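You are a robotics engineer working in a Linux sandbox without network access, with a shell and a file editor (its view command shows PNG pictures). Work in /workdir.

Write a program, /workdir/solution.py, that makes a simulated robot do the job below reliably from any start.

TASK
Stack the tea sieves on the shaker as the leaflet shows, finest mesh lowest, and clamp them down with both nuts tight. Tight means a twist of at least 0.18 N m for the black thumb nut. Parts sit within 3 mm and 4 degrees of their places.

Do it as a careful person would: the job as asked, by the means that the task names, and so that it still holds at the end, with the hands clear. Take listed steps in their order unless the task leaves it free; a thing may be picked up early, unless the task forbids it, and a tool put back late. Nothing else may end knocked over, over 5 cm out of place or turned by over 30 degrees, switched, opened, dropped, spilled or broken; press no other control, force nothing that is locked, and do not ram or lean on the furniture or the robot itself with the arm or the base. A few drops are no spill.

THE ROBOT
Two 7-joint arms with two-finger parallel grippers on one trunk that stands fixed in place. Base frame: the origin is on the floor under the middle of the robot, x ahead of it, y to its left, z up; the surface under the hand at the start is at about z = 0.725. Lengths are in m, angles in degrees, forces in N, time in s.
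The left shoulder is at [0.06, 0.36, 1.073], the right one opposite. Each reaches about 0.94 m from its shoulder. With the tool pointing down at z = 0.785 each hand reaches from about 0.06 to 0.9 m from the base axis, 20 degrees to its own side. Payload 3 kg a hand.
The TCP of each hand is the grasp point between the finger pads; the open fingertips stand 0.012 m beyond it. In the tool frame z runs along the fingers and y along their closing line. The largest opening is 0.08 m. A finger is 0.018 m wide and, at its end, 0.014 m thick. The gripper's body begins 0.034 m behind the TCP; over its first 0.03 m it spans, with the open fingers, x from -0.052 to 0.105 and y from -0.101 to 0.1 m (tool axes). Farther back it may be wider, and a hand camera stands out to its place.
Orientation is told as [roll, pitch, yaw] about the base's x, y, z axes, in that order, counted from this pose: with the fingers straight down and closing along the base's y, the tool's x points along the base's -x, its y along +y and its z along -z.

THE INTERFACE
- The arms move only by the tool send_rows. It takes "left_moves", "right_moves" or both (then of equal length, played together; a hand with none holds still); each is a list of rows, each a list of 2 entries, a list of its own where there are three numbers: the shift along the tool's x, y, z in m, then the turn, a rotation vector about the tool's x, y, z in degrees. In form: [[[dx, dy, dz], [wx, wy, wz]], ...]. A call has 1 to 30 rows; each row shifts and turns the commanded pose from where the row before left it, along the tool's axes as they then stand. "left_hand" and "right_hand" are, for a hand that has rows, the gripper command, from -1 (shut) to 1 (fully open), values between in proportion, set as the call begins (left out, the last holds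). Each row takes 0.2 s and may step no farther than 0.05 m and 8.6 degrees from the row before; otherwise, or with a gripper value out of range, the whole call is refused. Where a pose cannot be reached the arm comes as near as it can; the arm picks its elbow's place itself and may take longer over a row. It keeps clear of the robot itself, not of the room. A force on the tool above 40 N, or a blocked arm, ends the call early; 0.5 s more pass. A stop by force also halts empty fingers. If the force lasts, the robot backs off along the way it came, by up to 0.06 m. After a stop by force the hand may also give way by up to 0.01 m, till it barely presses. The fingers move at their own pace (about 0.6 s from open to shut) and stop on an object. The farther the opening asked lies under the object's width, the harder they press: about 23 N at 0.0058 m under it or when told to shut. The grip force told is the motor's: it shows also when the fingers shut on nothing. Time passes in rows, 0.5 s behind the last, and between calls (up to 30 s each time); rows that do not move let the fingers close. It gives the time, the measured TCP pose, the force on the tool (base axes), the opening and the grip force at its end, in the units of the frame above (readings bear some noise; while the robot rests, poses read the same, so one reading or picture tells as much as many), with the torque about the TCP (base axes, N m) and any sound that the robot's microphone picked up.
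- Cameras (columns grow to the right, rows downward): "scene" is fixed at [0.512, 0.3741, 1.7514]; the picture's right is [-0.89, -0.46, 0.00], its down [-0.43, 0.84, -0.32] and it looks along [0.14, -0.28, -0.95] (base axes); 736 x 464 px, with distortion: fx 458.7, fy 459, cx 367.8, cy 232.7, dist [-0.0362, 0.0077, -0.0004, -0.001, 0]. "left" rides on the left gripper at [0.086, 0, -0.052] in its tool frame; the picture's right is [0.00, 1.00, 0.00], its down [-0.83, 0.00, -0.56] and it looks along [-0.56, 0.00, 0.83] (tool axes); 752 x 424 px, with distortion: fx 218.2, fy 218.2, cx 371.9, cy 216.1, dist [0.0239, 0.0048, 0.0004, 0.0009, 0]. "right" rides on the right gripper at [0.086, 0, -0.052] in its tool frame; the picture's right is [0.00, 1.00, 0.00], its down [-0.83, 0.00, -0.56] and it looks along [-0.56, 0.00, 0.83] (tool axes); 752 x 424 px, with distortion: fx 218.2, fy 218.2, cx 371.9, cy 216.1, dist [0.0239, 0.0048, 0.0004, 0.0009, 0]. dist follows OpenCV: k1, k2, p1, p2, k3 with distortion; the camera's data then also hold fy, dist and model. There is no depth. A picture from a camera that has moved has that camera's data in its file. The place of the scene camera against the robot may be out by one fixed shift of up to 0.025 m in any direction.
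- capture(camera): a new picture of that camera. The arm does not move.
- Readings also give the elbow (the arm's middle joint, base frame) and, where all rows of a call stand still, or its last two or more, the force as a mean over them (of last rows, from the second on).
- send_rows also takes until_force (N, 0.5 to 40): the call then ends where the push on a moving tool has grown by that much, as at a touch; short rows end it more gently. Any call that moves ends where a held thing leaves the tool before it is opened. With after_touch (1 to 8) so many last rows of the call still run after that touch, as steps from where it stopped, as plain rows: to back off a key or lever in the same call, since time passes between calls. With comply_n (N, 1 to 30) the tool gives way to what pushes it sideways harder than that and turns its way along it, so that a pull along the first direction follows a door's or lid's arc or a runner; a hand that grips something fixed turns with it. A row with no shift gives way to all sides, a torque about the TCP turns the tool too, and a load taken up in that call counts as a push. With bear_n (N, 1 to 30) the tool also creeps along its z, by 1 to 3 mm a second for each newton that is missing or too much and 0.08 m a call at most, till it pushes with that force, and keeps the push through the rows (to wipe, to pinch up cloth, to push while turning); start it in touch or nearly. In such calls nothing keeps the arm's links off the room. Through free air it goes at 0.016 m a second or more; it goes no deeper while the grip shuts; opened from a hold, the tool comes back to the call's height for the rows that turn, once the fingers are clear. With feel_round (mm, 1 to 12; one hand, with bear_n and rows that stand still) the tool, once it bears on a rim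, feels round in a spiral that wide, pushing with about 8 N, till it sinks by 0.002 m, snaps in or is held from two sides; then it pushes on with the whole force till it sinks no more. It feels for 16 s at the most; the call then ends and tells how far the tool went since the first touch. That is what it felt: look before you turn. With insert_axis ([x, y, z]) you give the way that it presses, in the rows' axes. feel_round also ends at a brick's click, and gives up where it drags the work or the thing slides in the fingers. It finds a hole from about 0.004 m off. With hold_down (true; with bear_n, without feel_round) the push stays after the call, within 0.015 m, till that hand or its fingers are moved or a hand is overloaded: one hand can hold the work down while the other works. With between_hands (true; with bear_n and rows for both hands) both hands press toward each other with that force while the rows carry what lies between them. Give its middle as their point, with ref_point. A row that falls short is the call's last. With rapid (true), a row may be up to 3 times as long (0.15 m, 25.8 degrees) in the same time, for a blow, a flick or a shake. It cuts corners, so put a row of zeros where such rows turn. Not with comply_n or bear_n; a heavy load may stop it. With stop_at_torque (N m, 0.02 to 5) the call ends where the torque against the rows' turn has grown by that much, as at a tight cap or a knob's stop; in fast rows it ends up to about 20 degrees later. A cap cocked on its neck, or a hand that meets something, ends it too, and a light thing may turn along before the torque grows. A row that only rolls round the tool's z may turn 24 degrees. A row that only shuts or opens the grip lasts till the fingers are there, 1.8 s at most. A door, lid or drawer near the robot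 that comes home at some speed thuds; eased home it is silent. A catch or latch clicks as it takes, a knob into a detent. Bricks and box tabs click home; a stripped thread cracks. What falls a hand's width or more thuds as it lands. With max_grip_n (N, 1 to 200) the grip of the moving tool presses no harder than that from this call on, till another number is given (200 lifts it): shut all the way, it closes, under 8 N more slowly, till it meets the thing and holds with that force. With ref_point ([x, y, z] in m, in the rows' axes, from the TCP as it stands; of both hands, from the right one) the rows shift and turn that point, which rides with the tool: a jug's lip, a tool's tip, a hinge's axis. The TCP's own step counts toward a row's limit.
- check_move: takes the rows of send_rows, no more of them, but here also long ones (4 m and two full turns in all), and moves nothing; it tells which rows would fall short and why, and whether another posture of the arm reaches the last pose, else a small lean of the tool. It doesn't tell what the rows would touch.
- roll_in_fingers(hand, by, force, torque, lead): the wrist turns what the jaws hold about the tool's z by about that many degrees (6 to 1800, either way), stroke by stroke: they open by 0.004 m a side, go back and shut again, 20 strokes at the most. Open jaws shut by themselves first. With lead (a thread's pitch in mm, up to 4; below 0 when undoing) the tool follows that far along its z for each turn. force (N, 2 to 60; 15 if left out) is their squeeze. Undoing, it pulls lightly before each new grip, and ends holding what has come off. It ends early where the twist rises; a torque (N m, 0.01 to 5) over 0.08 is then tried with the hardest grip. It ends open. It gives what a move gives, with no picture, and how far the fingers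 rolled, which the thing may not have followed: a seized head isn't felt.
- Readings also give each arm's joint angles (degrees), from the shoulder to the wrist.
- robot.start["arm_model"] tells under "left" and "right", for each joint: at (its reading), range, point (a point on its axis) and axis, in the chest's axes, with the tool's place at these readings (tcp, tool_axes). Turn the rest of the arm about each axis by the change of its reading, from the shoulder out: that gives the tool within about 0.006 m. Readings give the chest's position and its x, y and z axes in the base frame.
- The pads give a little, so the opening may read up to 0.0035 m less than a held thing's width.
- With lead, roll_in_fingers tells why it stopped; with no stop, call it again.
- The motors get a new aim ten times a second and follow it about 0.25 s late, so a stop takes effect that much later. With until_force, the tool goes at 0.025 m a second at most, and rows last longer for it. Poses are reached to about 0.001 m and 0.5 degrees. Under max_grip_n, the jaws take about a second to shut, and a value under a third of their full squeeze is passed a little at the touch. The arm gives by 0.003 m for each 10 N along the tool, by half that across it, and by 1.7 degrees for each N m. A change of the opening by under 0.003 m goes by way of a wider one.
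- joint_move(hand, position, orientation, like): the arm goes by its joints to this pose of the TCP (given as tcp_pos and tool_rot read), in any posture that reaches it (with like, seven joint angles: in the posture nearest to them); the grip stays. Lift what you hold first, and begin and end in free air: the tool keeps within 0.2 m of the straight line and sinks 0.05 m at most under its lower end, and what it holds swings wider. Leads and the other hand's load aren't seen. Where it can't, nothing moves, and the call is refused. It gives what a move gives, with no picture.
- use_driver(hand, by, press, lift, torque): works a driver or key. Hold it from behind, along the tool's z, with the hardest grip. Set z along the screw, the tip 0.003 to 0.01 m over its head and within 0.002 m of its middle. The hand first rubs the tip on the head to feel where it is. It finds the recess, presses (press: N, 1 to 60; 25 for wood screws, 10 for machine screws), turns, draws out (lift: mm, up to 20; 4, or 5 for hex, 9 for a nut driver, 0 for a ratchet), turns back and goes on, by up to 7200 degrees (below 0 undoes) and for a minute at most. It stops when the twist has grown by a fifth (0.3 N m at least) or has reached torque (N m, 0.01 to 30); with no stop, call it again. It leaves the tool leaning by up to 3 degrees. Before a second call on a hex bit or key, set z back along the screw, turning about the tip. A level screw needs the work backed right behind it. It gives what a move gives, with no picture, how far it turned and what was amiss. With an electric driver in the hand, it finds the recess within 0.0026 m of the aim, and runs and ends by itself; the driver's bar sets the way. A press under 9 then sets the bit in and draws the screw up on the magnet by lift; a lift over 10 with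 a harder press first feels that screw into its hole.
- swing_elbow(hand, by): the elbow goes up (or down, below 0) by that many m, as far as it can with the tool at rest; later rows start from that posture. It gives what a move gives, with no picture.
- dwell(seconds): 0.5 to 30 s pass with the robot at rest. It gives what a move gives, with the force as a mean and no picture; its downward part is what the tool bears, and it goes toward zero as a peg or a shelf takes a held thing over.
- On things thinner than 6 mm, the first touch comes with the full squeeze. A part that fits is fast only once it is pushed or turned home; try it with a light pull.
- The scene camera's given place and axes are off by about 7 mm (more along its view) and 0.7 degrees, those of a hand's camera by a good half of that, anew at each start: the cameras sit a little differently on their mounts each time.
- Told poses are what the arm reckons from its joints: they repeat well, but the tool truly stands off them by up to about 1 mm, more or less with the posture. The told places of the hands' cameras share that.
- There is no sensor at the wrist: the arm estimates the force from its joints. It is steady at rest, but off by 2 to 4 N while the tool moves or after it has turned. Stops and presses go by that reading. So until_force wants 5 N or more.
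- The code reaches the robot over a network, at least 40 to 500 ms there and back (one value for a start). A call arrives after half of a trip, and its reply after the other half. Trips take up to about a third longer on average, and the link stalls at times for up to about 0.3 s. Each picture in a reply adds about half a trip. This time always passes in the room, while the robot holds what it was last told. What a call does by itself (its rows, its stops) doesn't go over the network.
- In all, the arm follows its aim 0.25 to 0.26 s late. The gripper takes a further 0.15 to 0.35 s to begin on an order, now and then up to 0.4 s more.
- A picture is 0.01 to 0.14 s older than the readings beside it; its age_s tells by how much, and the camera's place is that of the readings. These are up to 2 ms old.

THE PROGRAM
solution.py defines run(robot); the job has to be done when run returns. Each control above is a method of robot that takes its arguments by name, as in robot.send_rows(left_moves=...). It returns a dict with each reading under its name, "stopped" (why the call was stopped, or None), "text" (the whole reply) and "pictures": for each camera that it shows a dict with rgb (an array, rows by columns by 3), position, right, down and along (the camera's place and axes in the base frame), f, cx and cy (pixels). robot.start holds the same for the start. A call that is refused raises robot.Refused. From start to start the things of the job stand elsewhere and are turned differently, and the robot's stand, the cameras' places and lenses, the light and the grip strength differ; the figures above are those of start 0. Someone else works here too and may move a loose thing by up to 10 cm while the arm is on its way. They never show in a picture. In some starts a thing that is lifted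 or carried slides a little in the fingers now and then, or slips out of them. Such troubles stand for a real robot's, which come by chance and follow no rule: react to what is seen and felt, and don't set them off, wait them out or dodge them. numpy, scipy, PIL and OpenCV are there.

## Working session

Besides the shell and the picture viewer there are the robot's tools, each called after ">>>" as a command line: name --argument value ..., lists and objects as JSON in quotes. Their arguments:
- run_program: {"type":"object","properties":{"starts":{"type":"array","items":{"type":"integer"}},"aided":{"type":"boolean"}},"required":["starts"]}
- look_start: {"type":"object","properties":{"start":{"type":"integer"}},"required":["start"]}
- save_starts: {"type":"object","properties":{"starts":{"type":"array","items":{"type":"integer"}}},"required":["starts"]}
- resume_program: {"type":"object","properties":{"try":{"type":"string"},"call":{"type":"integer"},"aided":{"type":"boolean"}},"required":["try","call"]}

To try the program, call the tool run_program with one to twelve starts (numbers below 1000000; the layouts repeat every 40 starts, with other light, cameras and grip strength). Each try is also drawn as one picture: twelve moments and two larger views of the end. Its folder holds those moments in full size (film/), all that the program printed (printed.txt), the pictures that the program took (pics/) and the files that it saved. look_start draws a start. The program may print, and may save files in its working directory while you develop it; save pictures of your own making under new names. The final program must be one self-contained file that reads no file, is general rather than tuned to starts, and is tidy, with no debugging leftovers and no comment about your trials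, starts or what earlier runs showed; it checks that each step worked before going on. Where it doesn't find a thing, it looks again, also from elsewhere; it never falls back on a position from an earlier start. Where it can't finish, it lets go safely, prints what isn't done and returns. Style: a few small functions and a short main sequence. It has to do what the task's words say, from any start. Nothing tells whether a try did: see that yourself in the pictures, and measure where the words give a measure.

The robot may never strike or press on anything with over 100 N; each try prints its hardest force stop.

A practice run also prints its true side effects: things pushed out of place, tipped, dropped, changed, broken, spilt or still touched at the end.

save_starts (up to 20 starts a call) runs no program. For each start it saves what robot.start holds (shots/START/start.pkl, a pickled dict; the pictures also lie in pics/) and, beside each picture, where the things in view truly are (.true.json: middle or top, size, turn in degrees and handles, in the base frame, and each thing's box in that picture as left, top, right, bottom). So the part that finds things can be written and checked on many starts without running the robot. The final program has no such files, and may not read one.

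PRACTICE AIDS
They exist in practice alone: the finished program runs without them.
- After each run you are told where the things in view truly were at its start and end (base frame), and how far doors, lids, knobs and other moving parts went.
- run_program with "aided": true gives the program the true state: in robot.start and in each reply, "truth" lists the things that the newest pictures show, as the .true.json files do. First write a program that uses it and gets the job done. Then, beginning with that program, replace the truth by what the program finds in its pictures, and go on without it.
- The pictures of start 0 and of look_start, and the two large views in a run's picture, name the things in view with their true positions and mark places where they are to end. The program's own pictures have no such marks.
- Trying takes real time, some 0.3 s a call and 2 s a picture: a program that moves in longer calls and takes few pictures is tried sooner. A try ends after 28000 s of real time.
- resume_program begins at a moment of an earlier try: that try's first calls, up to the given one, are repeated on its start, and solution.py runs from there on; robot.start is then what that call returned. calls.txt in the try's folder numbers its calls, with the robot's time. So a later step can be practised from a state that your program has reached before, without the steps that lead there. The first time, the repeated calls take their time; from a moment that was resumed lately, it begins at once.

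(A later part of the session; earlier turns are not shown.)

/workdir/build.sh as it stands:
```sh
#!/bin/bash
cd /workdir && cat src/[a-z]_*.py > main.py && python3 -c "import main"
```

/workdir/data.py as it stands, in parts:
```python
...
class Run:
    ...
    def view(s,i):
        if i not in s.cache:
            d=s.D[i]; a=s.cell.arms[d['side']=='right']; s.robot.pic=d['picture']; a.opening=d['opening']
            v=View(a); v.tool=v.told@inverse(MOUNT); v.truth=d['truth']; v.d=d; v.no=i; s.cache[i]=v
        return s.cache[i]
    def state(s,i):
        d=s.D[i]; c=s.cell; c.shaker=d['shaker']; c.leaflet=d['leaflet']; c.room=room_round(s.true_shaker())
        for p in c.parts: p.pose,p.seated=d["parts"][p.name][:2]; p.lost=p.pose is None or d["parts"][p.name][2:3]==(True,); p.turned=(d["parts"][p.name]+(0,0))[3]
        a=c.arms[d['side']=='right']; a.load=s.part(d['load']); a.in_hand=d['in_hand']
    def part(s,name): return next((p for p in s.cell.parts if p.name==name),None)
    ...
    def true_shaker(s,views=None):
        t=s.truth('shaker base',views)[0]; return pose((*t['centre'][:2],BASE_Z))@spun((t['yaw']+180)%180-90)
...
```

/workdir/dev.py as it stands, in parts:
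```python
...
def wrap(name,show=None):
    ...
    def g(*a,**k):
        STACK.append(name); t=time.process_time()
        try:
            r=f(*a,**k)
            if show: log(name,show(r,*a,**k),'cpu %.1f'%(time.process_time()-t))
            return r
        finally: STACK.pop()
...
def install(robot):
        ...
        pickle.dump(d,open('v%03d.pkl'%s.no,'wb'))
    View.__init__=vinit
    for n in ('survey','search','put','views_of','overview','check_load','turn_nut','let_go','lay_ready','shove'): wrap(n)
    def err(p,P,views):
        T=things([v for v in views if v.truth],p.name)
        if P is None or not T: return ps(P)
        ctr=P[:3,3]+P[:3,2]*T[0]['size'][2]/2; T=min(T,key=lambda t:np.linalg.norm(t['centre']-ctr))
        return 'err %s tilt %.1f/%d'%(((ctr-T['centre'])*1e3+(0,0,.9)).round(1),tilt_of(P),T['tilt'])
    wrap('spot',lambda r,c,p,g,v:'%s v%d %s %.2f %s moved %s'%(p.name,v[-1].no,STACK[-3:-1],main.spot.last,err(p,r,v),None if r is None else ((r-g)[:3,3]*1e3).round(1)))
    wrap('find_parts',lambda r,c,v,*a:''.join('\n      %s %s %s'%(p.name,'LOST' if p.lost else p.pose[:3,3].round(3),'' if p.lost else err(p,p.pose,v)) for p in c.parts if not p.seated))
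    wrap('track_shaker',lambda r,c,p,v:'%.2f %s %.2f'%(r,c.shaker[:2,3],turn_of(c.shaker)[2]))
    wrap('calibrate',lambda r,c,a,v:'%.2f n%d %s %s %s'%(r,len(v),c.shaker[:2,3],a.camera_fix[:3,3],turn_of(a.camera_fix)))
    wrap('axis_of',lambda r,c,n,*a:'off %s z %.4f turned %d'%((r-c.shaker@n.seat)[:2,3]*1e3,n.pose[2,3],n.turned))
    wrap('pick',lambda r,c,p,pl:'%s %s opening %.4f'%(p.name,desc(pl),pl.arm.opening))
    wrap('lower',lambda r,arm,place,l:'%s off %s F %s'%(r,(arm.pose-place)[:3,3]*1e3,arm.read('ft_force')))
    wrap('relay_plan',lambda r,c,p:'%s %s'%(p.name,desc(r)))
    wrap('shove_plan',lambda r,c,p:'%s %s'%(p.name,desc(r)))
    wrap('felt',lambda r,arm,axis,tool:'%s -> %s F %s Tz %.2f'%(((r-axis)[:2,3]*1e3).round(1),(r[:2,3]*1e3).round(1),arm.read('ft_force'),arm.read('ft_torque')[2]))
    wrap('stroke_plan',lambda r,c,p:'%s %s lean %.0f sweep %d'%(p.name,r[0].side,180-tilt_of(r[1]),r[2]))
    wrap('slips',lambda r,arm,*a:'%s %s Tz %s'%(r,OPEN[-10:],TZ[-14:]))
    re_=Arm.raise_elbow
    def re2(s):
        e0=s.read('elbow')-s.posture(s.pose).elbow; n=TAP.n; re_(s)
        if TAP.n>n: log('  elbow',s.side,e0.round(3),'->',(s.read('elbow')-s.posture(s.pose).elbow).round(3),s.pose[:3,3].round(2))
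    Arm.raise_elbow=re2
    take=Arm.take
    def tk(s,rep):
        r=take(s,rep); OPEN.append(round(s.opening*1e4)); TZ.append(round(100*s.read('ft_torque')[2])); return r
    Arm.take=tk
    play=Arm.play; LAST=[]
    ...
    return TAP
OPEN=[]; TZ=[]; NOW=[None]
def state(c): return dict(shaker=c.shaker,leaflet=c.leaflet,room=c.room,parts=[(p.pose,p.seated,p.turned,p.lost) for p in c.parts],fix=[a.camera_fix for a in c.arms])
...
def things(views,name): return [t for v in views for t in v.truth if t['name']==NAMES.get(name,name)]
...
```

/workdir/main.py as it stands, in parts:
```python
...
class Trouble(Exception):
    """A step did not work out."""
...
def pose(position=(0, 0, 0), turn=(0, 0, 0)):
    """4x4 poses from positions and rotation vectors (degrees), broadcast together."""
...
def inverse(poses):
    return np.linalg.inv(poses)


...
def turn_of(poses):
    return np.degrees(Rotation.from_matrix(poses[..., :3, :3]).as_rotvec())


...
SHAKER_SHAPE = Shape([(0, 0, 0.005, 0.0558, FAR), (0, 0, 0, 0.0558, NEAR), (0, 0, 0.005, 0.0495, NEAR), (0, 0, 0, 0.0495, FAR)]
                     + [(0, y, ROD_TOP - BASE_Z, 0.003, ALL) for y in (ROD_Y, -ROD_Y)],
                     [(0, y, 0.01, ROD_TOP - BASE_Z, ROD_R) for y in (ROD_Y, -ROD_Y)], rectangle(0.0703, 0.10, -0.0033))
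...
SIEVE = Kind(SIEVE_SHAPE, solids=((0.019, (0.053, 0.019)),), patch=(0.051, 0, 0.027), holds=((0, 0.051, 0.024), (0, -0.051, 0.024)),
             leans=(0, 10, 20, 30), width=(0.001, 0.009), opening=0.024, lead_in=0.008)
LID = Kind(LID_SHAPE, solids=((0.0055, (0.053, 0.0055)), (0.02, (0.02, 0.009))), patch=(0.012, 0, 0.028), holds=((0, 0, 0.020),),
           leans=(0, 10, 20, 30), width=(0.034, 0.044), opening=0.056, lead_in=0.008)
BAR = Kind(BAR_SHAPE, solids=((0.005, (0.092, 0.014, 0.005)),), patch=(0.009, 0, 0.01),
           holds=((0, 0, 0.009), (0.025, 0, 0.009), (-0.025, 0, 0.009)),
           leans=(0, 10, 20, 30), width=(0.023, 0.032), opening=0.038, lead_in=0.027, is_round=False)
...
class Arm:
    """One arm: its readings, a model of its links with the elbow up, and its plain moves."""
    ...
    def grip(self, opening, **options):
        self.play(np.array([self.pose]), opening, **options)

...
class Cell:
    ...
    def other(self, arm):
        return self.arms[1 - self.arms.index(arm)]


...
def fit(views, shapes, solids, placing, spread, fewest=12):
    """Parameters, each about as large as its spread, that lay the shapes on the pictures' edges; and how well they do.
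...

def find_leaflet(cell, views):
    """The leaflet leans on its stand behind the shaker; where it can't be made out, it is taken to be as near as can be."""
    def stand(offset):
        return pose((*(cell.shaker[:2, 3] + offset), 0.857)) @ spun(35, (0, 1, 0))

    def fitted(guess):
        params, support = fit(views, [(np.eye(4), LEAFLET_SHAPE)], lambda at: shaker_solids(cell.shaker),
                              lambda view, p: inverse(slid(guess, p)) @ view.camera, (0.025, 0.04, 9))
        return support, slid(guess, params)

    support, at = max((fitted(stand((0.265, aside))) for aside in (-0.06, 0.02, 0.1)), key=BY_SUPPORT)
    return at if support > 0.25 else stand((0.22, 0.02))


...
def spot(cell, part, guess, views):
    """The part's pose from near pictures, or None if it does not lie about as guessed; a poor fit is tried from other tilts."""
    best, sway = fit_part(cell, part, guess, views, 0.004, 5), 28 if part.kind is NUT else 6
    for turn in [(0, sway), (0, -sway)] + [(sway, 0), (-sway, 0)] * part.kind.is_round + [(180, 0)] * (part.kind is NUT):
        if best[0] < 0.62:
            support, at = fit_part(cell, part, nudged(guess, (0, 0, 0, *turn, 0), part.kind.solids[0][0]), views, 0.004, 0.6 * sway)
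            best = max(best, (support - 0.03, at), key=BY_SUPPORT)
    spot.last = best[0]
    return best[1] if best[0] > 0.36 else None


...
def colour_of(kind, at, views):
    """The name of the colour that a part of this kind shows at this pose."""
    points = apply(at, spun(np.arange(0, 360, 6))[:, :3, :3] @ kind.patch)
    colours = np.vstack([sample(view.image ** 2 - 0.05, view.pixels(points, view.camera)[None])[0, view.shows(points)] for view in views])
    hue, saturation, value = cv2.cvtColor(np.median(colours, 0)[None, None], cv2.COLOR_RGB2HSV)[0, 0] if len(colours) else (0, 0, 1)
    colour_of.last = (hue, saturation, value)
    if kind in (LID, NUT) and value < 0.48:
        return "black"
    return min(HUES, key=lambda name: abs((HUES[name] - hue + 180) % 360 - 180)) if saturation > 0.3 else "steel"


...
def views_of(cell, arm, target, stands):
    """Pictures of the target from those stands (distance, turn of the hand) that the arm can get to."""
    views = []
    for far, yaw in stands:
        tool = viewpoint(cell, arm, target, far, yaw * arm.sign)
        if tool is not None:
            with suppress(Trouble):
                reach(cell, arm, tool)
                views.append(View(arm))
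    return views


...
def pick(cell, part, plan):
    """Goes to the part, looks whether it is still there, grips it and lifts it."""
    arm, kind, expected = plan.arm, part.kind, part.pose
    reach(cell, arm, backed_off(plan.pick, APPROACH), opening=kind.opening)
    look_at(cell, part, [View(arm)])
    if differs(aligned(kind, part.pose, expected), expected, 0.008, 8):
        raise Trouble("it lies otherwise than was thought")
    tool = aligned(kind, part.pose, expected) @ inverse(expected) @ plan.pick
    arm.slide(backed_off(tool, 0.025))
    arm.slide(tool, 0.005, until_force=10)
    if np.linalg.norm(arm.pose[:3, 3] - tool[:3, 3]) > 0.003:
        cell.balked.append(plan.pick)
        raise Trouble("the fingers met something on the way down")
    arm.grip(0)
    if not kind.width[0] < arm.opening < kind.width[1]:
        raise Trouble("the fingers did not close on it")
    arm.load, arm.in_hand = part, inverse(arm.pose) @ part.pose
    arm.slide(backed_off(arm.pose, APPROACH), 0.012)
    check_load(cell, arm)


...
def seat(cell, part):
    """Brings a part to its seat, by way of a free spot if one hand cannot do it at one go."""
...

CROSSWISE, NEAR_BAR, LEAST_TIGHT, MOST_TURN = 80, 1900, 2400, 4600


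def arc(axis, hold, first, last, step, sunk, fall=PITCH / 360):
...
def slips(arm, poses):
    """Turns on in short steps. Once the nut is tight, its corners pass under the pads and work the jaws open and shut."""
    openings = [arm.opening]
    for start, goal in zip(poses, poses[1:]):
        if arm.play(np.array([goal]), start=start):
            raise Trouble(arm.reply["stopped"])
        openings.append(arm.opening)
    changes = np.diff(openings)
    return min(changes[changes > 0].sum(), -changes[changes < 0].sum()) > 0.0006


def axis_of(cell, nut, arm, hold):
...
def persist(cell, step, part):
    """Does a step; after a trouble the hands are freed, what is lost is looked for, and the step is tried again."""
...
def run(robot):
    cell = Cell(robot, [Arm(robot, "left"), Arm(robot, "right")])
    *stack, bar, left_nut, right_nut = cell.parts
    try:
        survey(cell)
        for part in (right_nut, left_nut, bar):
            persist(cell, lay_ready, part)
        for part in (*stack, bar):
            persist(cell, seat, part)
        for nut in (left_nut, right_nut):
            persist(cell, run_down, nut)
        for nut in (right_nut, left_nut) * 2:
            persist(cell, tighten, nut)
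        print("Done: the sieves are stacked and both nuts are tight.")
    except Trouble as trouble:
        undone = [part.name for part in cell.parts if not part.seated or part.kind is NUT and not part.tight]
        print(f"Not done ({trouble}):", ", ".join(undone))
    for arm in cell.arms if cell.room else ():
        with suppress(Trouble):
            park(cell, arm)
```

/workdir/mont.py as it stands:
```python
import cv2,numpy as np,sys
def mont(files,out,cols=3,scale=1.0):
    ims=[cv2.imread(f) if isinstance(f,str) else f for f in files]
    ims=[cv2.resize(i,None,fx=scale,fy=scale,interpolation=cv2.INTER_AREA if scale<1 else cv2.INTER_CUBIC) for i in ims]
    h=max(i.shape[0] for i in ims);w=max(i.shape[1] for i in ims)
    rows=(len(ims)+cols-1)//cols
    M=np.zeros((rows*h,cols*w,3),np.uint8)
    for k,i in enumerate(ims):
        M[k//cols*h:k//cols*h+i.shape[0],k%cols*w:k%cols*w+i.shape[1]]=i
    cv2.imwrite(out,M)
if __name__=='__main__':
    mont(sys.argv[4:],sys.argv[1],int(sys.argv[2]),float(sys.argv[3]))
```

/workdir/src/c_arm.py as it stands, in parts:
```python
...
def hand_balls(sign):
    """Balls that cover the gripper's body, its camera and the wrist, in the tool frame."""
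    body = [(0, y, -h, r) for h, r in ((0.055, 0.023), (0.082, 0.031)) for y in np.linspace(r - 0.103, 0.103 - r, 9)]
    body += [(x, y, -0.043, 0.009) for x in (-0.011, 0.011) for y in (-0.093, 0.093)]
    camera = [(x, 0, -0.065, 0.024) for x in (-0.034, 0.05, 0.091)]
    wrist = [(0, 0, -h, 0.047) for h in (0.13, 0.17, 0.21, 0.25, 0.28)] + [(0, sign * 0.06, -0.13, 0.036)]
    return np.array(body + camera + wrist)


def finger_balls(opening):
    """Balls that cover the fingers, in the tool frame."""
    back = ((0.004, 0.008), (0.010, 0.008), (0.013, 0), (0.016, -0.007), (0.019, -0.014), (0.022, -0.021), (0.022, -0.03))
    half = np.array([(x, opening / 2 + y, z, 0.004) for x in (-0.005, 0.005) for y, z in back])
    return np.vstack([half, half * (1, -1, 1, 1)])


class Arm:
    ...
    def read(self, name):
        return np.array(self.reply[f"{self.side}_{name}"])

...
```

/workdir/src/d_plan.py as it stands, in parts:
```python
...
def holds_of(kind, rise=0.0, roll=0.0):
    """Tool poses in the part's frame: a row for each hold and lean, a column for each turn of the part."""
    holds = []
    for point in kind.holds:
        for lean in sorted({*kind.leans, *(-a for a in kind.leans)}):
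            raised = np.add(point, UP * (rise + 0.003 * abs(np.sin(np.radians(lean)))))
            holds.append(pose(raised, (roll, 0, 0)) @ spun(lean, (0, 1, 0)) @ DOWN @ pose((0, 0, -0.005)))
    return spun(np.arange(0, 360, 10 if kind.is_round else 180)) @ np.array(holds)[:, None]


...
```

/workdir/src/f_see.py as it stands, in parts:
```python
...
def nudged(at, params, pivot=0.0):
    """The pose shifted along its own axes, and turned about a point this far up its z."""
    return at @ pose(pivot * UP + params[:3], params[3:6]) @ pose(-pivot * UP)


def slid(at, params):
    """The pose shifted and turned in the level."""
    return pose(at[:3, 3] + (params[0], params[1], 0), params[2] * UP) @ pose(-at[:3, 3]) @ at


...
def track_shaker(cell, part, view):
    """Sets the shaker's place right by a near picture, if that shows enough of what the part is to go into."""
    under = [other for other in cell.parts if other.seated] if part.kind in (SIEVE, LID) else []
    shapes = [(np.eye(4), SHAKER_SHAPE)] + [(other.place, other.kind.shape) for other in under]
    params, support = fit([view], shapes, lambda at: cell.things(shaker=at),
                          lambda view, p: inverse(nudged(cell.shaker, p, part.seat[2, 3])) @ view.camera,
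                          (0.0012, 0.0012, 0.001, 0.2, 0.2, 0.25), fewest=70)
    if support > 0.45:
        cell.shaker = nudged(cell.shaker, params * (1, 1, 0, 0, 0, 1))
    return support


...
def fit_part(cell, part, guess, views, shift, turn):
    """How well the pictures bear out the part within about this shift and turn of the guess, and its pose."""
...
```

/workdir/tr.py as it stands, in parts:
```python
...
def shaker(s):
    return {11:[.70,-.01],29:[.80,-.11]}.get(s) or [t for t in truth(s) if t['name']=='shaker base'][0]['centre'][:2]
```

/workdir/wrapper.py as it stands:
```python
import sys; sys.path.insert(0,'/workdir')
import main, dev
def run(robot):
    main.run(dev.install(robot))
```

```bash
cd /workdir; cat t6.py; cat t10.py; grep -v "elbow\|TXT" runs/025_start66/log.txt | sed -n 1,70p | cut -c1-200
```

```text
from data import *
import sys
np.set_printoptions(precision=1,suppress=True,linewidth=200)
rng=np.random.default_rng(0); ims=[]; E={}
for name in sys.argv[1:] or RUNS:
    R=Run(name); c=R.cell; S=R.true_shaker()
    for a,f in zip(c.arms,pickle.load(open(R.dir+'/fix.pkl','rb'))): a.camera_fix=f
    for i,d in enumerate(R.D):
        w='/'.join(d['where'])
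        if w not in('put/check_load','turn_nut'): continue
        R.state(i); v=R.view(i); part=R.part(d['now']); R.cache={k:x for k,x in R.cache.items() if k<10}
        if v.tool[2,3]<S[2,3]+part.seat[2,3]+.02 or np.linalg.norm(v.tool[:2,3]-S[:2,3])>.1: continue
        rel=0
        if d['load']:
            sup,part.pose=fit_part(c,part,v.tool@d['in_hand'],[v],.003,3); T=R.truth(part.name,[v]); h=T[0]['size'][2]/2
            T=min(T,key=lambda t:np.linalg.norm(t['centre']-part.pose[:3,3])); rel=(part.pose[:3,3]+h*part.pose[:3,2]-T['centre'])*1e3
        c.shaker=slid(S,rng.normal(size=3)*(.001,.001,.2)); sup=track_shaker(c,part,v); e=((c.shaker-S)@part.seat)[:3,3]*1e3
        txt='%s %d %s %.2f'%(name[4:],i,w,sup); k=part.name.split()[-1]
        if k in('bar','nut'):
            print('%-36s'%txt,'%-12s'%part.name,'shaker err',e[:2],'yaw %.2f'%turn_of(c.shaker)[2],'rel',(rel-e)[:2])
            ims.append(overlay(v,[(c.shaker,SHAKER_SHAPE)],c.things(),size=(380,330),pad=10,text=txt))
        E.setdefault((k,w),[]).append(np.r_[e[:2],(rel-e)[:2],sup*100])
for w,e in sorted(E.items()): print('%-32s'%str(w),len(e),np.sqrt(np.mean(np.square(e),0)),np.min(e,0)[4].round())
mont(ims[:25],'v/a.png',5)
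from sim import *
np.set_printoptions(precision=2,suppress=True,linewidth=200)
import dataclasses
c=make(26); c.leaflet=pose((.93,.217,.857),(0,0,-3))@spun(35,(0,1,0)); p=c.parts[8]; S=c.solids(p); print(p.pose[:3,3]*1e3,tilt_of(p.pose))
K=dataclasses.replace(NUT,leans=tuple(range(0,55,5)))
res=[]
for rise in (0,.002,.004):
  for roll in (0,-10,10,-20,20):
    T=(p.pose@spun(np.array([0,5]))[:,None,None]@holds_of(K,rise,roll)).reshape(-1,4,4)
    for a in c.arms:
        way=np.stack([T,backed_off(T,APPROACH)],1); room=a.posture(way).room.min(1); k=room>0
        gap=a.clearance(S,way[k]).min(1); tips=gaps(S,way[k],finger_balls(.043)).min(1); cost=pose_costs(c,a,S,T[k],.043,APPROACH)
        for i in np.argsort(cost)[:2]: res.append((cost[i],a.side,rise,roll,T[k][i][:3,2],T[k][i][:3,1],gap[i]*1e3,tips[i]*1e3,room[k][i]*1e3))
for r in sorted(res,key=lambda r:r[0])[:22]: print('%.1f %s rise %.3f roll %d axis %s close %s gap %.1f tips %.1f room %.0f'%r)
[23 t28 r45] calibrate 0.80 n5 [0.6501 0.1886] [ 0.0023 -0.0004  0.0003] [ 0.2259  0.0009 -0.1362] cpu 1.0
[42 t60 r88] calibrate 0.79 n5 [0.6492 0.1903] [ 0.0037 -0.0003  0.0054] [ 0.3047 -0.0767  0.0874] cpu 0.9
[42 t60 r105] find_parts 
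      pan [ 0.524 -0.12   0.732] err [-0.9 -0.4 -0.1] tilt 0.6/0
      blue sieve [ 0.67  -0.121  0.73 ] err [-0.2 -1.9 -1.9] tilt 1.8/0
      green sieve [0.737 0.53  0.73 ] err [-0.1  1.7 -0.3] tilt 8.4/8
      yellow sieve [0.482 0.523 0.73 ] err [-0.1 -1.3 -2.1] tilt 1.9/0
      red sieve [0.67  0.008 0.732] err [-0.2 -1.4  0.2] tilt 0.4/0
      lid [0.524 0.015 0.733] err [-0.8 -0.5  1. ] tilt 0.3/0
      clamp bar [0.514 0.19  0.732] err [-1.   0.2 -0.5] tilt 0.2/0
      left nut [0.416 0.218 0.725] err [-0.1 -0.7  0.6] tilt 2.1/0
      right nut [0.76  0.139 0.726] err [-0.6 -0.4  0.4] tilt 8.2/9 cpu 10.6
[42 t60 r105] == lay_ready right nut
[48 t84 r130] spot right nut v10 ['lay_ready'] 0.56 err [ 0.1 -1.1  0.3] tilt 8.5/9 moved [ 0.4 -1.2 -0.1] cpu 0.3
[48 t84 r136] relay_plan right nut r c6.4 t29/35 goal [0.535 0.35  0.732] cpu 2.0
[48 t84 r136] shove_plan right nut None cpu 0.0
[54 t100 r154] spot right nut v11 ['lay_ready', 'pick'] 0.72 err [-2.9  0.1 -2.4] tilt 10.2/9 moved [-3.2  1.3 -2.7] cpu 0.0
[63 t118 r176] spot right nut v12 ['lay_ready'] 0.57 err [-0.4 -1.4  0. ] tilt 8.9/9 moved [ 2.7 -1.5  2.4] cpu 0.3
[63 t118 r179] relay_plan right nut l c6.4 t19/10 goal [0.535 0.35  0.732] cpu 2.5
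[63 t118 r179] shove_plan right nut None cpu 0.0
[66 t126 r189] spot right nut v13 ['lay_ready', 'pick'] 0.63 err [-0.8 -1.4  0.4] tilt 10.3/9 moved [-0.6 -0.1  0.4] cpu 0.0
[73 t137 r205] spot right nut v14 ['lay_ready'] 0.58 err [ 0.3 -0.4  1. ] tilt 8.9/9 moved [1.3 1.2 0.5] cpu 0.3
[73 t137 r209] relay_plan right nut l c8.9 t39/40 goal [0.535 0.35  0.732] cpu 2.7
[73 t137 r209] shove_plan right nut None cpu 0.0
[77 t145 r218] spot right nut v15 ['lay_ready', 'pick'] 0.67 err [ 0.4 -1.4  1.3] tilt 6.0/9 moved [ 0.5 -1.3  0.2] cpu 0.0
[85 t155 r232] spot right nut v16 ['lay_ready'] 0.56 err [-0.2 -1.2  0.4] tilt 8.8/9 moved [-1.   0.6 -0.8] cpu 0.2
[85 t155 r234] relay_plan right nut r c9.3 t29/35 goal [0.535 0.35  0.732] cpu 1.6
[85 t155 r234] shove_plan right nut None cpu 0.0
[91 t172 r251] spot right nut v17 ['lay_ready', 'pick'] 0.72 err [-2.6  0.1 -2.2] tilt 10.3/9 moved [-2.6  1.2 -2.6] cpu 0.0
[100 t189 r269] spot right nut v18 ['lay_ready'] 0.58 err [-0.1 -1.   0.9] tilt 9.0/9 moved [ 2.7 -1.   3.1] cpu 0.3
[100 t189 r272] relay_plan right nut l c7.0 t27/35 goal [0.535 0.35  0.732] cpu 2.5
[100 t189 r272] shove_plan right nut None cpu 0.0
[104 t197 r281] spot right nut v19 ['lay_ready', 'pick'] 0.56 err [-0.6 -2.4 -0.1] tilt 11.2/9 moved [-0.7 -2.2 -0.9] cpu 0.2
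[111 t207 r295] spot right nut v20 ['lay_ready'] 0.56 err [-0.  -1.1  0.7] tilt 8.6/9 moved [0.8 2.  0.7] cpu 0.2
[111 t207 r297] relay_plan right nut r c12.1 t29/35 goal [0.535 0.35  0.732] cpu 1.7
[111 t207 r297] shove_plan right nut None cpu 0.0
[117 t225 r313] spot right nut v21 ['lay_ready', 'pick'] 0.69 err [-2.8  0.  -2.2] tilt 10.7/9 moved [-3.   1.2 -2.9] cpu 0.0
[126 t243 r334] spot right nut v22 ['lay_ready'] 0.56 err [ 0.1 -1.1  0.4] tilt 8.7/9 moved [ 3.1 -1.2  2.6] cpu 0.2
[126 t243 r336] relay_plan right nut r c15.3 t28/35 goal [0.535 0.35  0.732] cpu 1.8
[126 t243 r336] shove_plan right nut None cpu 0.0
[132 t260 r350] spot right nut v23 ['lay_ready', 'pick'] 0.69 err [-2.7  0.  -2. ] tilt 11.0/9 moved [-3.2  1.2 -2.4] cpu 0.0
[141 t279 r369] spot right nut v24 ['lay_ready'] 0.55 err [-0.2 -1.1  0.6] tilt 8.9/9 moved [ 2.8 -1.2  2.6] cpu 0.2
[141 t279 r371] relay_plan right nut r c18.1 t28/35 goal [0.535 0.35  0.732] cpu 1.6
[141 t279 r371] shove_plan right nut None cpu 0.0
[148 t296 r387] spot right nut v25 ['lay_ready', 'pick'] 0.70 err [-2.7 -0.1 -2. ] tilt 9.8/9 moved [-2.6  0.9 -2.6] cpu 0.0
```

```bash
cd /workdir; cat runs/026_start66/log.txt | cut -c1-220 | tail -40; cat show.py
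```

```text
import pickle,sys,cv2,glob
from mont import mont
run=sys.argv[1]; ims=[]
for n in sys.argv[4:]:
    d=pickle.load(open(glob.glob(f'runs/{run}*/v{int(n):03d}.pkl')[0],'rb')); im=d['picture']['rgb'][:,:,::-1].copy()
    cv2.putText(im,f"{n} {d['side']} {d['now']} {'/'.join(d['where'])}",(5,415),0,.6,(0,255,255),2); ims.append(im)
mont(ims,'v/a.png',int(sys.argv[2]),float(sys.argv[3]))cat: runs/026_start66/log.txt: No such file or directory
```

```bash
cd /workdir; ls runs/026_start66; cat runs/026_start66/printed.txt | cut -c1-250; python3 show.py 025_start66 2 0.9 10 11 13 15
```

```text
calls.txt
film
film.png
pics
printed.txt
solution.py
v000.pkl
v001.pkl
v002.pkl
plan (-0.25, -0.21, -0.95) elbow off [-0.007 -0.026 -0.005] clear -3.7 tips -2.3
  h 0.02 off [ 0.  -0.3  0.6] rot [-0.2 -0.2 -0.1] F [-0.8  0.8  0.5] None []
  h 0.01 off [ 0.2  0.4 -0.8] rot [ 0.1  0.3 -0.1] F [0.8 1.1 0.2] None []
  h 0.006 off [-0.6 -0.5  0.5] rot [-0.2 -0.1 -0.2] F [ 0.   0.4 -0.3] None []
  h 0.003 off [0.1 0.  2.4] rot [ 0.5 -0.3  0.5] F [-1.9 -1.1  4.7] None []
  h 0 off [0.4 0.3 5.1] rot [0.5 0.  0.2] F [0.6 0.7 1.1] stopped in row 2 (left hand): the force  []
plan (0.44, -0.12, -0.89) elbow off [ 0.003  0.01  -0.   ] clear -5.9 tips 0.9
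  h 0.02 off [-0.5  0.5 -0.8] rot [ 0.1 -0.   0.2] F [-0.6 -0.5  0. ] None []
  h 0.01 off [-0.8  0.6  6.1] rot [-0.3  0.4 -0.2] F [ 0.6  0.1 -0.4] stopped in row 2 (left hand): the force  []
plan (-0.15, -0.38, -0.91) elbow off [ 0.006  0.031 -0.003] clear -5.9 tips -3.6
  h 0.02 off [-0.6  0.  -0.4] rot [-0.  -0.1 -0.1] F [ 0.8 -0.3  0.9] None []
  h 0.01 off [0.5 0.4 1.5] rot [-0.  -0.1 -0.1] F [-0.4 -0.4 -0.5] stopped in row 2 (left hand): the force  []
```

View /workdir/v/a.png

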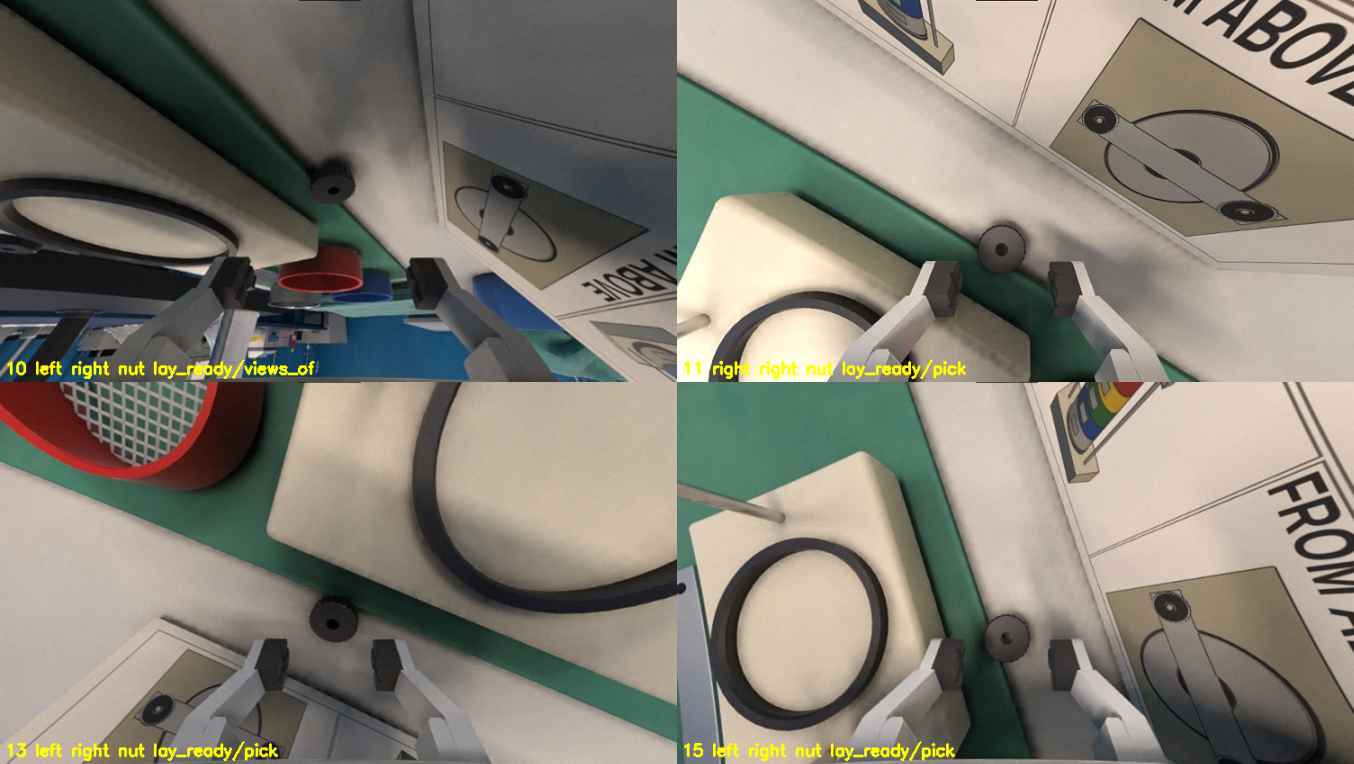

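```bash
cd /workdir; cp -r src src_v2; python3 - <<'E'
import re
def sub(f,a,b):
    s=open(f).read(); assert s.count(a)==1,(f,a,s.count(a)); open(f,'w').write(s.replace(a,b))
sub('src/c_arm.py','''    camera = [(x, 0, -0.065, 0.024) for x in (-0.034, 0.05, 0.091)]
''','''    camera = [(x, 0, -0.065, 0.024) for x in (-0.034, 0.05, 0.091)] + [(-0.043, 0, -0.044, 0.009)]
''')
sub('src/c_arm.py','''    half = np.array([(x, opening / 2 + y, z, 0.004) for x in (-0.005, 0.005) for y, z in back])
''','''    half = np.array([(x, opening / 2 + y, z, 0.004) for x in (-0.005, 0.005) for y, z in back]
                    + [(x, opening / 2 + y, 0.011, 0.001) for x in (-0.008, 0.008) for y in (0.001, 0.013)])
''')
sub('src/d_plan.py','rise + 0.003 * abs','rise + 0.005 * abs')
E
./build.sh; (python3 sim.py $(seq 0 2 39) > s1.new & python3 sim.py $(seq 1 2 39) > s2.new; wait); sort -n s1.new s2.new | cut -c1-260; python3 t10.py
```

```text
0 [0.8, 0.04] 4s rig RELAY l c1.0 t2/10 g41.5 | cla l c3.8 t20/20 g6.0
1 [0.6, -0.06] 6s lef RELAY l c1.9 t17/10 g24.9 | cla RELAY l c0.8 t14/0 g9.4
2 [0.75, 0.04] 2s 
3 [0.65, 0.09] 6s lef RELAY l c1.0 t21/10 g53.4 | cla RELAY l c1.3 t0/0 g21.5
4 [0.75, -0.06] 3s cla RELAY l c2.0 t10/0 g12.7
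5 [0.6, 0.24] 5s rig RELAY l c2.7 t15/25 g26.9
6 [0.6, 0.04] 3s cla RELAY l c2.0 t10/0 g11.5
7 [0.7, -0.06] 2s 
8 [0.75, -0.06] 4s lef RELAY r c0.9 t0/10 g18.2
9 [0.75, 0.09] 2s 
10 [0.7, -0.06] 5s lef RELAY r c0.7 t1/10 g68.7
11 [0.7, -0.01] 5s lef RELAY l c0.9 t1/10 g34.3
12 [0.5, -0.06] 5s lef RELAY l c0.9 t9/0 g34.6
13 [0.7, -0.01] 2s cla r c4.4 t20/20 g35.4
14 [0.8, -0.06] 5s rig RELAY l c0.9 t9/0 g27.5 | cla RELAY l c2.0 t10/0 g98.6 | cla r c3.1 t10/10 g47.9
15 [0.75, -0.11] 2s 
16 [0.7, 0.04] 3s cla RELAY l c2.0 t10/0 g114.9
17 [0.5, -0.06] 7s rig RELAY r c1.2 t19/10 g23.7 | cla RELAY l c1.4 t0/0 g21.5
18 [0.7, 0.04] 2s 
19 [0.65, -0.01] 3s cla RELAY l c2.2 t0/0 g20.2 | SHOVE l c3.7 t0 by [0.   0.04]
20 [0.8, -0.06] 2s cla r c3.5 t10/10 g56.6
21 [0.65, -0.01] 3s cla RELAY l c1.6 t18/0 g106.2
22 [0.65, -0.01] 6s lef RELAY l c0.7 t8/0 g45.6 | cla RELAY r c3.4 t10/0 g0.4 | SHOVE l c2.2 t0 by [0.01 0.12] CHOSEN
23 [0.75, -0.11] 4s cla RELAY r c1.6 t0/0 g21.5
24 [0.75, 0.04] 1s lef l c4.0 t40/40 g12.2
25 [0.55, -0.01] 4s rig RELAY l c2.0 t20/10 g41.7
26 [0.65, 0.19] 6s rig RELAY l c4.2 t24/20 g4.2 | cla RELAY l c1.3 t0/0 g21.5
27 [0.7, -0.11] 9s rig RELAY r c0.7 t9/0 g28.8 | lef RELAY r c1.1 t7/35 g36.9 | cla RELAY r c1.3 t0/0 g21.5
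28 [0.55, 0.19] 9s rig RELAY l c2.9 t18/20 g30.1 | lef RELAY r c1.0 t10/0 g25.5 | cla RELAY l c2.5 t15/10 g110.3
29 [0.8, -0.11] 2s gre l c3.5 t26/30 g87.8 | yel l c3.2 t20/20 g56.6 | cla r c4.9 t20/20 g35.5 | lef l c3.8 t30/30 g27.0
30 [0.55, 0.19] 6s rig RELAY l c1.8 t20/10 g29.0 | cla RELAY r c1.7 t0/0 g21.5 | SHOVE r c2.4 t0 by [0.   0.16]
31 [0.75, -0.01] 4s lef RELAY r c0.9 t10/0 g39.2
32 [0.55, -0.01] 6s rig RELAY l c0.7 t9/0 g47.0 | cla RELAY r c1.4 t17/0 g33.8
33 [0.75, -0.11] 2s 
34 [0.75, 0.04] 3s cla RELAY l c1.3 t15/10 g36.6
35 [0.65, -0.06] 4s cla RELAY l c1.3 t0/0 g15.1
36 [0.8, 0.04] 2s cla RELAY l c1.9 t10/0 g72.3 | cla l c4.1 t20/20 g13.5
37 [0.8, -0.01] 2s cla r c4.9 t20/20 g66.3
38 [0.55, -0.01] 2s 
39 [0.75, -0.01] 2s 
[760.75 139.   725.1 ] 8.999999999999984
4.0 left rise 0.004 roll -10 axis [-0.24 -0.23 -0.94] close [-0.41  0.91 -0.11] gap -0.5 tips 0.6 room 10
4.0 left rise 0.004 roll -10 axis [-0.26 -0.22 -0.94] close [-0.33  0.94 -0.12] gap 0.8 tips 0.6 room 6
4.9 left rise 0.004 roll 10 axis [-0.15 -0.38 -0.91] close [ 0.89 -0.45  0.03] gap -1.9 tips -0.3 room 32
5.5 left rise 0.004 roll 10 axis [-0.12 -0.38 -0.92] close [ 0.93 -0.37  0.03] gap -3.8 tips -0.1 room 39
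inf left rise 0.000 roll 0 axis [-0.19 -0.76 -0.62] close [ 0.98 -0.12 -0.16] gap -36.8 tips 0.5 room 19
inf left rise 0.000 roll 0 axis [-0.06 -0.76 -0.64] close [ 0.99  0.05 -0.16] gap -33.8 tips -2.9 room 44
inf right rise 0.000 roll 0 axis [ 0.35  0.61 -0.71] close [-0.79  0.6   0.12] gap -34.8 tips -6.8 room 4
inf right rise 0.000 roll 0 axis [ 0.24  0.68 -0.69] close [-0.88  0.45  0.14] gap -34.7 tips -7.4 room 0
inf left rise 0.000 roll -10 axis [-0.17 -0.77 -0.61] close [ 0.94  0.05 -0.33] gap -32.7 tips -4.9 room 21
inf left rise 0.000 roll -10 axis [-0.04 -0.77 -0.64] close [ 0.92  0.22 -0.32] gap -32.3 tips -4.8 room 46
inf right rise 0.000 roll -10 axis [ 0.44  0.54 -0.71] close [-0.8   0.59 -0.05] gap -34.7 tips -9.3 room 4
inf right rise 0.000 roll -10 axis [ 0.34  0.63 -0.7 ] close [-0.89  0.45 -0.03] gap -34.9 tips -10.0 room 3
inf left rise 0.000 roll 10 axis [ 0.27  0.68 -0.68] close [-0.75  0.59  0.29] gap -35.0 tips -3.9 room 3
inf left rise 0.000 roll 10 axis [-0.21 -0.77 -0.61] close [ 0.96 -0.29  0.02] gap -40.1 tips -3.1 room 15
inf right rise 0.000 roll 10 axis [ 0.27  0.68 -0.68] close [-0.75  0.59  0.29] gap -35.0 tips -3.9 room 1
inf right rise 0.000 roll 10 axis [ 0.65  0.15 -0.74] close [-0.02  0.98  0.18] gap -51.9 tips -0.1 room 5
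inf left rise 0.000 roll -20 axis [-0.14 -0.8  -0.59] close [ 0.85  0.21 -0.48] gap -34.0 tips -9.6 room 21
inf left rise 0.000 roll -20 axis [ 0.   -0.79 -0.61] close [ 0.8   0.37 -0.47] gap -33.1 tips -9.3 room 47
inf right rise 0.000 roll -20 axis [ 0.44  0.58 -0.68] close [-0.88  0.43 -0.21] gap -34.4 tips -15.4 room 1
inf right rise 0.000 roll -20 axis [ 0.33  0.67 -0.66] close [-0.94  0.27 -0.2 ] gap -32.7 tips -13.7 room 3
inf left rise 0.000 roll 20 axis [-0.24 -0.78 -0.57] close [ 0.88 -0.43  0.21] gap -42.3 tips -8.8 room 7
inf left rise 0.000 roll 20 axis [-0.11 -0.8  -0.59] close [ 0.94 -0.27  0.2 ] gap -39.6 tips -8.9 room 33
```

```bash
cd /workdir; python3 - <<'E'
def sub(f,a,b):
    s=open(f).read(); assert s.count(a)==1,(f,a,s.count(a)); open(f,'w').write(s.replace(a,b))
sub('src/f_see.py','''    """Sets the shaker's place right by a near picture, if that shows enough of what the part is to go into."""
    under = [other for other in cell.parts if other.seated] if part.kind in (SIEVE, LID) else []
    shapes = [(np.eye(4), SHAKER_SHAPE)] + [(other.place, other.kind.shape) for other in under]
    params, support = fit([view], shapes, lambda at: cell.things(shaker=at),
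                          lambda view, p: inverse(nudged(cell.shaker, p, part.seat[2, 3])) @ view.camera,
                          (0.0012, 0.0012, 0.001, 0.2, 0.2, 0.25), fewest=70)
    if support > 0.45:
        cell.shaker = nudged(cell.shaker, params * (1, 1, 0, 0, 0, 1))
    return support
''','''    """Sets the shaker's place right by a picture from over the part's seat, if that shows enough of what the part goes into."""
    under = [other for other in cell.parts if other.seated] if part.kind in (SIEVE, LID) else []
    shapes = [(np.eye(4), SHAKER_SHAPE)] + [(other.place, other.kind.shape) for other in under]
    for shift, turn, enough in ((0.0012, 0.25, 0.45), (0.006, 1.5, 0.55)):
        params, support = fit([view], shapes, lambda at: cell.things(shaker=at),
                              lambda view, p: inverse(nudged(cell.shaker, p, part.seat[2, 3])) @ view.camera,
                              (shift, shift, 0.001, 0.2, 0.2, turn), fewest=70)
        if support > enough:
            cell.shaker = nudged(cell.shaker, params * (1, 1, 0, 0, 0, 1))
            break
    return support
''')
E
./build.sh
cat > t6.py <<'E'
from data import *
import sys
np.set_printoptions(precision=1,suppress=True,linewidth=200)
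rng=np.random.default_rng(0); E={}
for name in sys.argv[1:]:
    R=Run(name); c=R.cell; S=R.true_shaker()
    for i,d in enumerate(R.D):
        w='/'.join(d['where'])
        if not (w.endswith('put/check_load') or w.endswith('put')) or 'lay_ready' in w: continue
        R.state(i); v=R.view(i); part=R.part(d['now']); v.arm.camera_fix=d['fix']; R.cache={k:x for k,x in R.cache.items() if k<10}
        if np.linalg.norm(v.tool[:2,3]-S[:2,3])>.1: continue
        if d['load']: sup,part.pose=fit_part(c,part,v.tool@d['in_hand'],[v],.003,3)
        out=[]
        for off in (.001,.004,.008,.015):
            a=rng.uniform(0,7); c.shaker=slid(S,(off*np.cos(a),off*np.sin(a),rng.normal()*off*150)); sup=track_shaker(c,part,v); e=((c.shaker-S)@part.seat)[:3,3]*1e3
            out+=[np.hypot(*e[:2]),sup*100]
        E.setdefault((part.name.split()[-1],w[-5:]),[]).append(out)
for w,e in sorted(E.items()): e=np.array(e); print('%-22s'%str(w),len(e),'median',np.median(e,0),'max',e.max(0)[::2],'min sup',e.min(0)[1])
E
python3 t6.py 025_start62 025_start64 025_start69 025_start77 025_start54 025_start60
```

```text
('bar', '_load')       6 median [ 1.3 59.1  1.4 58.2  1.7 54.3  1.7 57.9] max [ 2.6  1.8  5.1 14.3] min sup 55.89881606525432
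('bar', 'put')         6 median [ 1.4 55.   1.2 54.5  2.9 53.4  8.3 55.3] max [ 2.3  2.4  8.  15. ] min sup 49.74268255024412
('lid', '_load')       6 median [ 1.1 64.4  1.1 64.6  1.1 64.6  1.1 64.5] max [1.9 1.8 1.9 1.9] min sup 60.961678163964606
('lid', 'put')         6 median [ 1.  61.4  1.1 61.   1.1 60.3  1.1 61.5] max [2.2 2.2 2.2 2.2] min sup 59.03162715702926
('nut', '_load')       12 median [ 1.1 68.4  1.4 66.6  1.5 67.   1.2 68.2] max [ 1.7  3.9  8.9 17. ] min sup 0.0
('nut', 't/put')       12 median [ 1.2 70.9  1.5 70.2  2.3 68.3  1.2 70.8] max [1.5 2.1 4.8 1.9] min sup 60.675847172478946
('pan', '_load')       6 median [ 0.8 76.   0.8 76.1  0.8 76.2  0.8 76.1] max [1.5 1.5 1.6 1.6] min sup 72.73010949252466
('pan', 'put')         6 median [ 0.8 74.7  0.8 74.6  0.8 75.   1.3 74.4] max [ 1.7  1.7  1.7 15. ] min sup 73.88222925068496
('sieve', '_load')     24 median [ 1.2 70.4  1.1 70.2  1.1 70.1  1.3 69.8] max [ 2.4  2.3  2.4 15. ] min sup 63.57554285203971
('sieve', 'put')       24 median [ 1.2 71.9  1.1 72.1  1.2 71.9  1.3 71. ] max [ 2.1  2.1  2.1 15. ] min sup 64.48501609071135
```

```bash
cd /workdir; python3 - <<'E'
def sub(f,a,b):
    s=open(f).read(); assert s.count(a)==1,(f,a,s.count(a)); open(f,'w').write(s.replace(a,b))
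sub('src/f_see.py','''            break
    return support


def find_leaflet''','''            return


def find_leaflet''')
sub('src/f_see.py','    spot.last = best[0]\n','')
sub('src/f_see.py','    colour_of.last = (hue, saturation, value)\n','')
sub('src/f_see.py','''    """Sets the shaker's place right by a picture from over the part's seat, if that shows enough of what the part goes into."""
''','''    """Sets the shaker's place right by a picture from over the part's seat, if that shows enough of what the part goes into."""
    if np.linalg.norm((part.pose - cell.shaker @ part.seat)[:2, 3]) > 0.03:
        return
''')
sub('src/g_act.py','''    if np.linalg.norm(arm.pose[:3, 3] - tool[:3, 3]) > 0.003:
        cell.balked.append(plan.pick)
        raise Trouble("the fingers met something on the way down")
    arm.grip(0)
    if not kind.width[0] < arm.opening < kind.width[1]:
        raise Trouble("the fingers did not close on it")
''','''    if np.linalg.norm(arm.pose[:3, 3] - tool[:3, 3]) > (0.003 if kind is BAR else 0.005):
        cell.balked.append(plan.pick)
        raise Trouble("the fingers met something on the way down")
    arm.grip(0)
    if not kind.width[0] < arm.opening < kind.width[1]:
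        cell.balked.append(plan.pick)
        raise Trouble("the fingers did not close on it")
''')
sub('src/g_act.py','''            persist(cell, lay_ready, part)
''','''            with suppress(Trouble):
                persist(cell, lay_ready, part)
''')
sub('src/g_act.py','''    """Turns on in short steps. Once the nut is tight, its corners pass under the pads and work the jaws open and shut."""
    openings = [arm.opening]
''','''    """Turns on in short steps. Once the nut is tight, the twist is high and its corners work the jaws open and shut."""
    openings, twist = [arm.opening], 0
''')
sub('src/g_act.py','''        openings.append(arm.opening)
    changes = np.diff(openings)
    return min(changes[changes > 0].sum(), -changes[changes < 0].sum()) > 0.0006
''','''        openings.append(arm.opening)
        twist = max(twist, arm.read("ft_torque")[2])
    changes = np.diff(openings)
    return twist > TIGHT_TWIST and min(changes[changes > 0].sum(), -changes[changes < 0].sum()) > 0.0006
''')
sub('src/g_act.py','''CROSSWISE, NEAR_BAR, LEAST_TIGHT, MOST_TURN = 80, 1900, 2400, 4600
''','''CROSSWISE, NEAR_BAR, LEAST_TIGHT, MOST_TURN = 80, 1900, 2400, 4600
TIGHT_TWIST = 0.25
''')
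sub('dev.py',"main.spot.last","max(SUP[-7:][-(1+SUPN[0]):] or [0])") 
sub('dev.py',"'%.2f %s %.2f'%(r,c.shaker[:2,3],turn_of(c.shaker)[2])","'%.2f %s %.2f'%(SUP[-1],c.shaker[:2,3],turn_of(c.shaker)[2])")
sub('dev.py',"OPEN=[]; TZ=[]; NOW=[None]","OPEN=[]; TZ=[]; NOW=[None]; SUP=[0]")
s=open('dev.py').read()
s=s.replace("max(SUP[-7:][-(1+SUPN[0]):] or [0])","max(SUP)")
s=s.replace("        STACK.append(name); t=time.process_time()\n","        STACK.append(name); t=time.process_time()\n        if name in('spot','track_shaker'): SUP[:]=[0]\n")
s=s.replace("    re_=Arm.raise_elbow\n","    ft=main.fit\n    def ft2(*a,**k):\n        r=ft(*a,**k); SUP.append(r[1]); return r\n    main.fit=ft2\n    re_=Arm.raise_elbow\n")
open('dev.py','w').write(s)
E
./build.sh; python3 -c "import dev"; cp main.py solution.py
```

```text
(no output)
```

>>> run_program --starts '[66,70]'

```text
start 66: the program ran to its end; ended at 771 s after 524 calls; force stops 0; side effects: none; picture: runs/029_start66/film.png
truly, at the start (base frame, m): sieve pan middle [0.525, -0.12, 0.752], turned -90.0 degrees; blue sieve middle [0.67, -0.12, 0.752], turned -90.0 degrees; green sieve middle [0.739, 0.53, 0.75], turned 130.0 degrees; yellow sieve middle [0.482, 0.525, 0.752], turned -26.0 degrees; red sieve middle [0.67, 0.01, 0.752], turned -90.0 degrees; sieve lid middle [0.525, 0.015, 0.747], turned -90.0 degrees; clamp bar middle [0.515, 0.19, 0.738], turned -90.0 degrees; black thumb nut middle [0.416, 0.218, 0.733], turned 25.0 degrees; black thumb nut middle [0.762, 0.139, 0.734], turned 53.0 degrees; folded teal t-shirt middle [0.624, -0.369, 0.754], turned -89.0 degrees; folded teal t-shirt middle [0.641, -0.364, 0.734], turned -91.0 degrees; sieve set board middle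 [0.6, 0.19, 0.729], turned -90.0 degrees; shaker base middle [0.65, 0.19, 0.854], turned -90.0 degrees; teal t-shirt middle [0.956, -0.352, 0.772], its own corners (two of the hem, then the upper outer ends) [[0.864, -0.363, 0.732], [0.967, -0.337, 0.732], [0.873, -0.464, 0.744], [0.887, -0.293, 0.73]], the middle of its top edge [1.066, -0.384, 0.734], 11% lying open
truly, at the end (base frame, m): sieve pan middle [0.651, 0.19, 0.788], turned -64.0 degrees; blue sieve middle [0.651, 0.19, 0.818], turned -71.0 degrees; green sieve middle [0.651, 0.19, 0.848], turned 89.0 degrees; yellow sieve middle [0.652, 0.189, 0.878], turned -78.0 degrees; red sieve middle [0.651, 0.189, 0.908], turned -100.0 degrees; sieve lid middle [0.651, 0.19, 0.933], turned -70.0 degrees; clamp bar middle [0.65, 0.189, 0.953], turned -91.0 degrees; black thumb nut middle [0.65, 0.266, 0.966], turned 35.0 degrees; black thumb nut middle [0.649, 0.114, 0.965], turned 95.0 degrees
Done: the sieves are stacked and both nuts are tight.

start 70: the program ran to its end; ended at 1117 s after 586 calls; force stops 0; side effects: none; picture: runs/029_start70/film.png
truly, at the start (base frame, m): sieve pan middle [0.425, -0.12, 0.752], turned -90.0 degrees; blue sieve middle [0.57, -0.12, 0.752], turned -90.0 degrees; green sieve middle [0.597, 0.535, 0.752], turned -69.0 degrees; yellow sieve middle [0.356, 0.482, 0.752], turned -42.0 degrees; red sieve middle [0.57, 0.01, 0.752], turned -90.0 degrees; sieve lid middle [0.353, 0.012, 0.747], turned -11.0 degrees; clamp bar middle [0.415, 0.19, 0.738], turned -90.0 degrees; black thumb nut middle [0.525, 0.376, 0.741], turned -3.0 degrees; black thumb nut middle [0.661, 0.146, 0.734], turned 57.0 degrees; shaker base middle [0.55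, 0.19, 0.854], turned -90.0 degrees; sieve set board middle [0.5, 0.19, 0.729], turned -90.0 degrees; sieve leaflet middle [0.824, 0.242, 0.858], turned -93.0 degrees; folded teal t-shirt middle [0.524, -0.369, 0.754], turned -89.0 degrees; teal t-shirt middle [0.856, -0.352, 0.772], its own corners (two of the hem, then the upper outer ends) [[0.764, -0.363, 0.732], [0.867, -0.337, 0.732], [0.773, -0.464, 0.744], [0.787, -0.293, 0.73]], the middle of its top edge [0.966, -0.384, 0.734], 11% lying open; folded teal t-shirt middle [0.541, -0.364, 0.734], turned -91.0 degrees
truly, at the end (base frame, m): sieve pan middle [0.551, 0.19, 0.788], turned -60.0 degrees; blue sieve middle [0.551, 0.19, 0.818], turned -69.0 degrees; green sieve middle [0.551, 0.19, 0.848], turned -114.0 degrees; yellow sieve middle [0.552, 0.19, 0.878], turned -90.0 degrees; red sieve middle [0.552, 0.19, 0.908], turned -100.0 degrees; sieve lid middle [0.553, 0.19, 0.933], turned 19.0 degrees; clamp bar middle [0.551, 0.19, 0.953], turned -91.0 degrees; black thumb nut middle [0.551, 0.266, 0.966], turned 23.0 degrees; black thumb nut middle [0.55, 0.114, 0.965], turned -10.0 degrees
right nut: it is not where it was
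Done: the sieves are stacked and both nuts are tight.
```

```bash
cd /workdir; cp main.py good_029.py; cp wrapper.py solution.py
```

```text
(no output)
```

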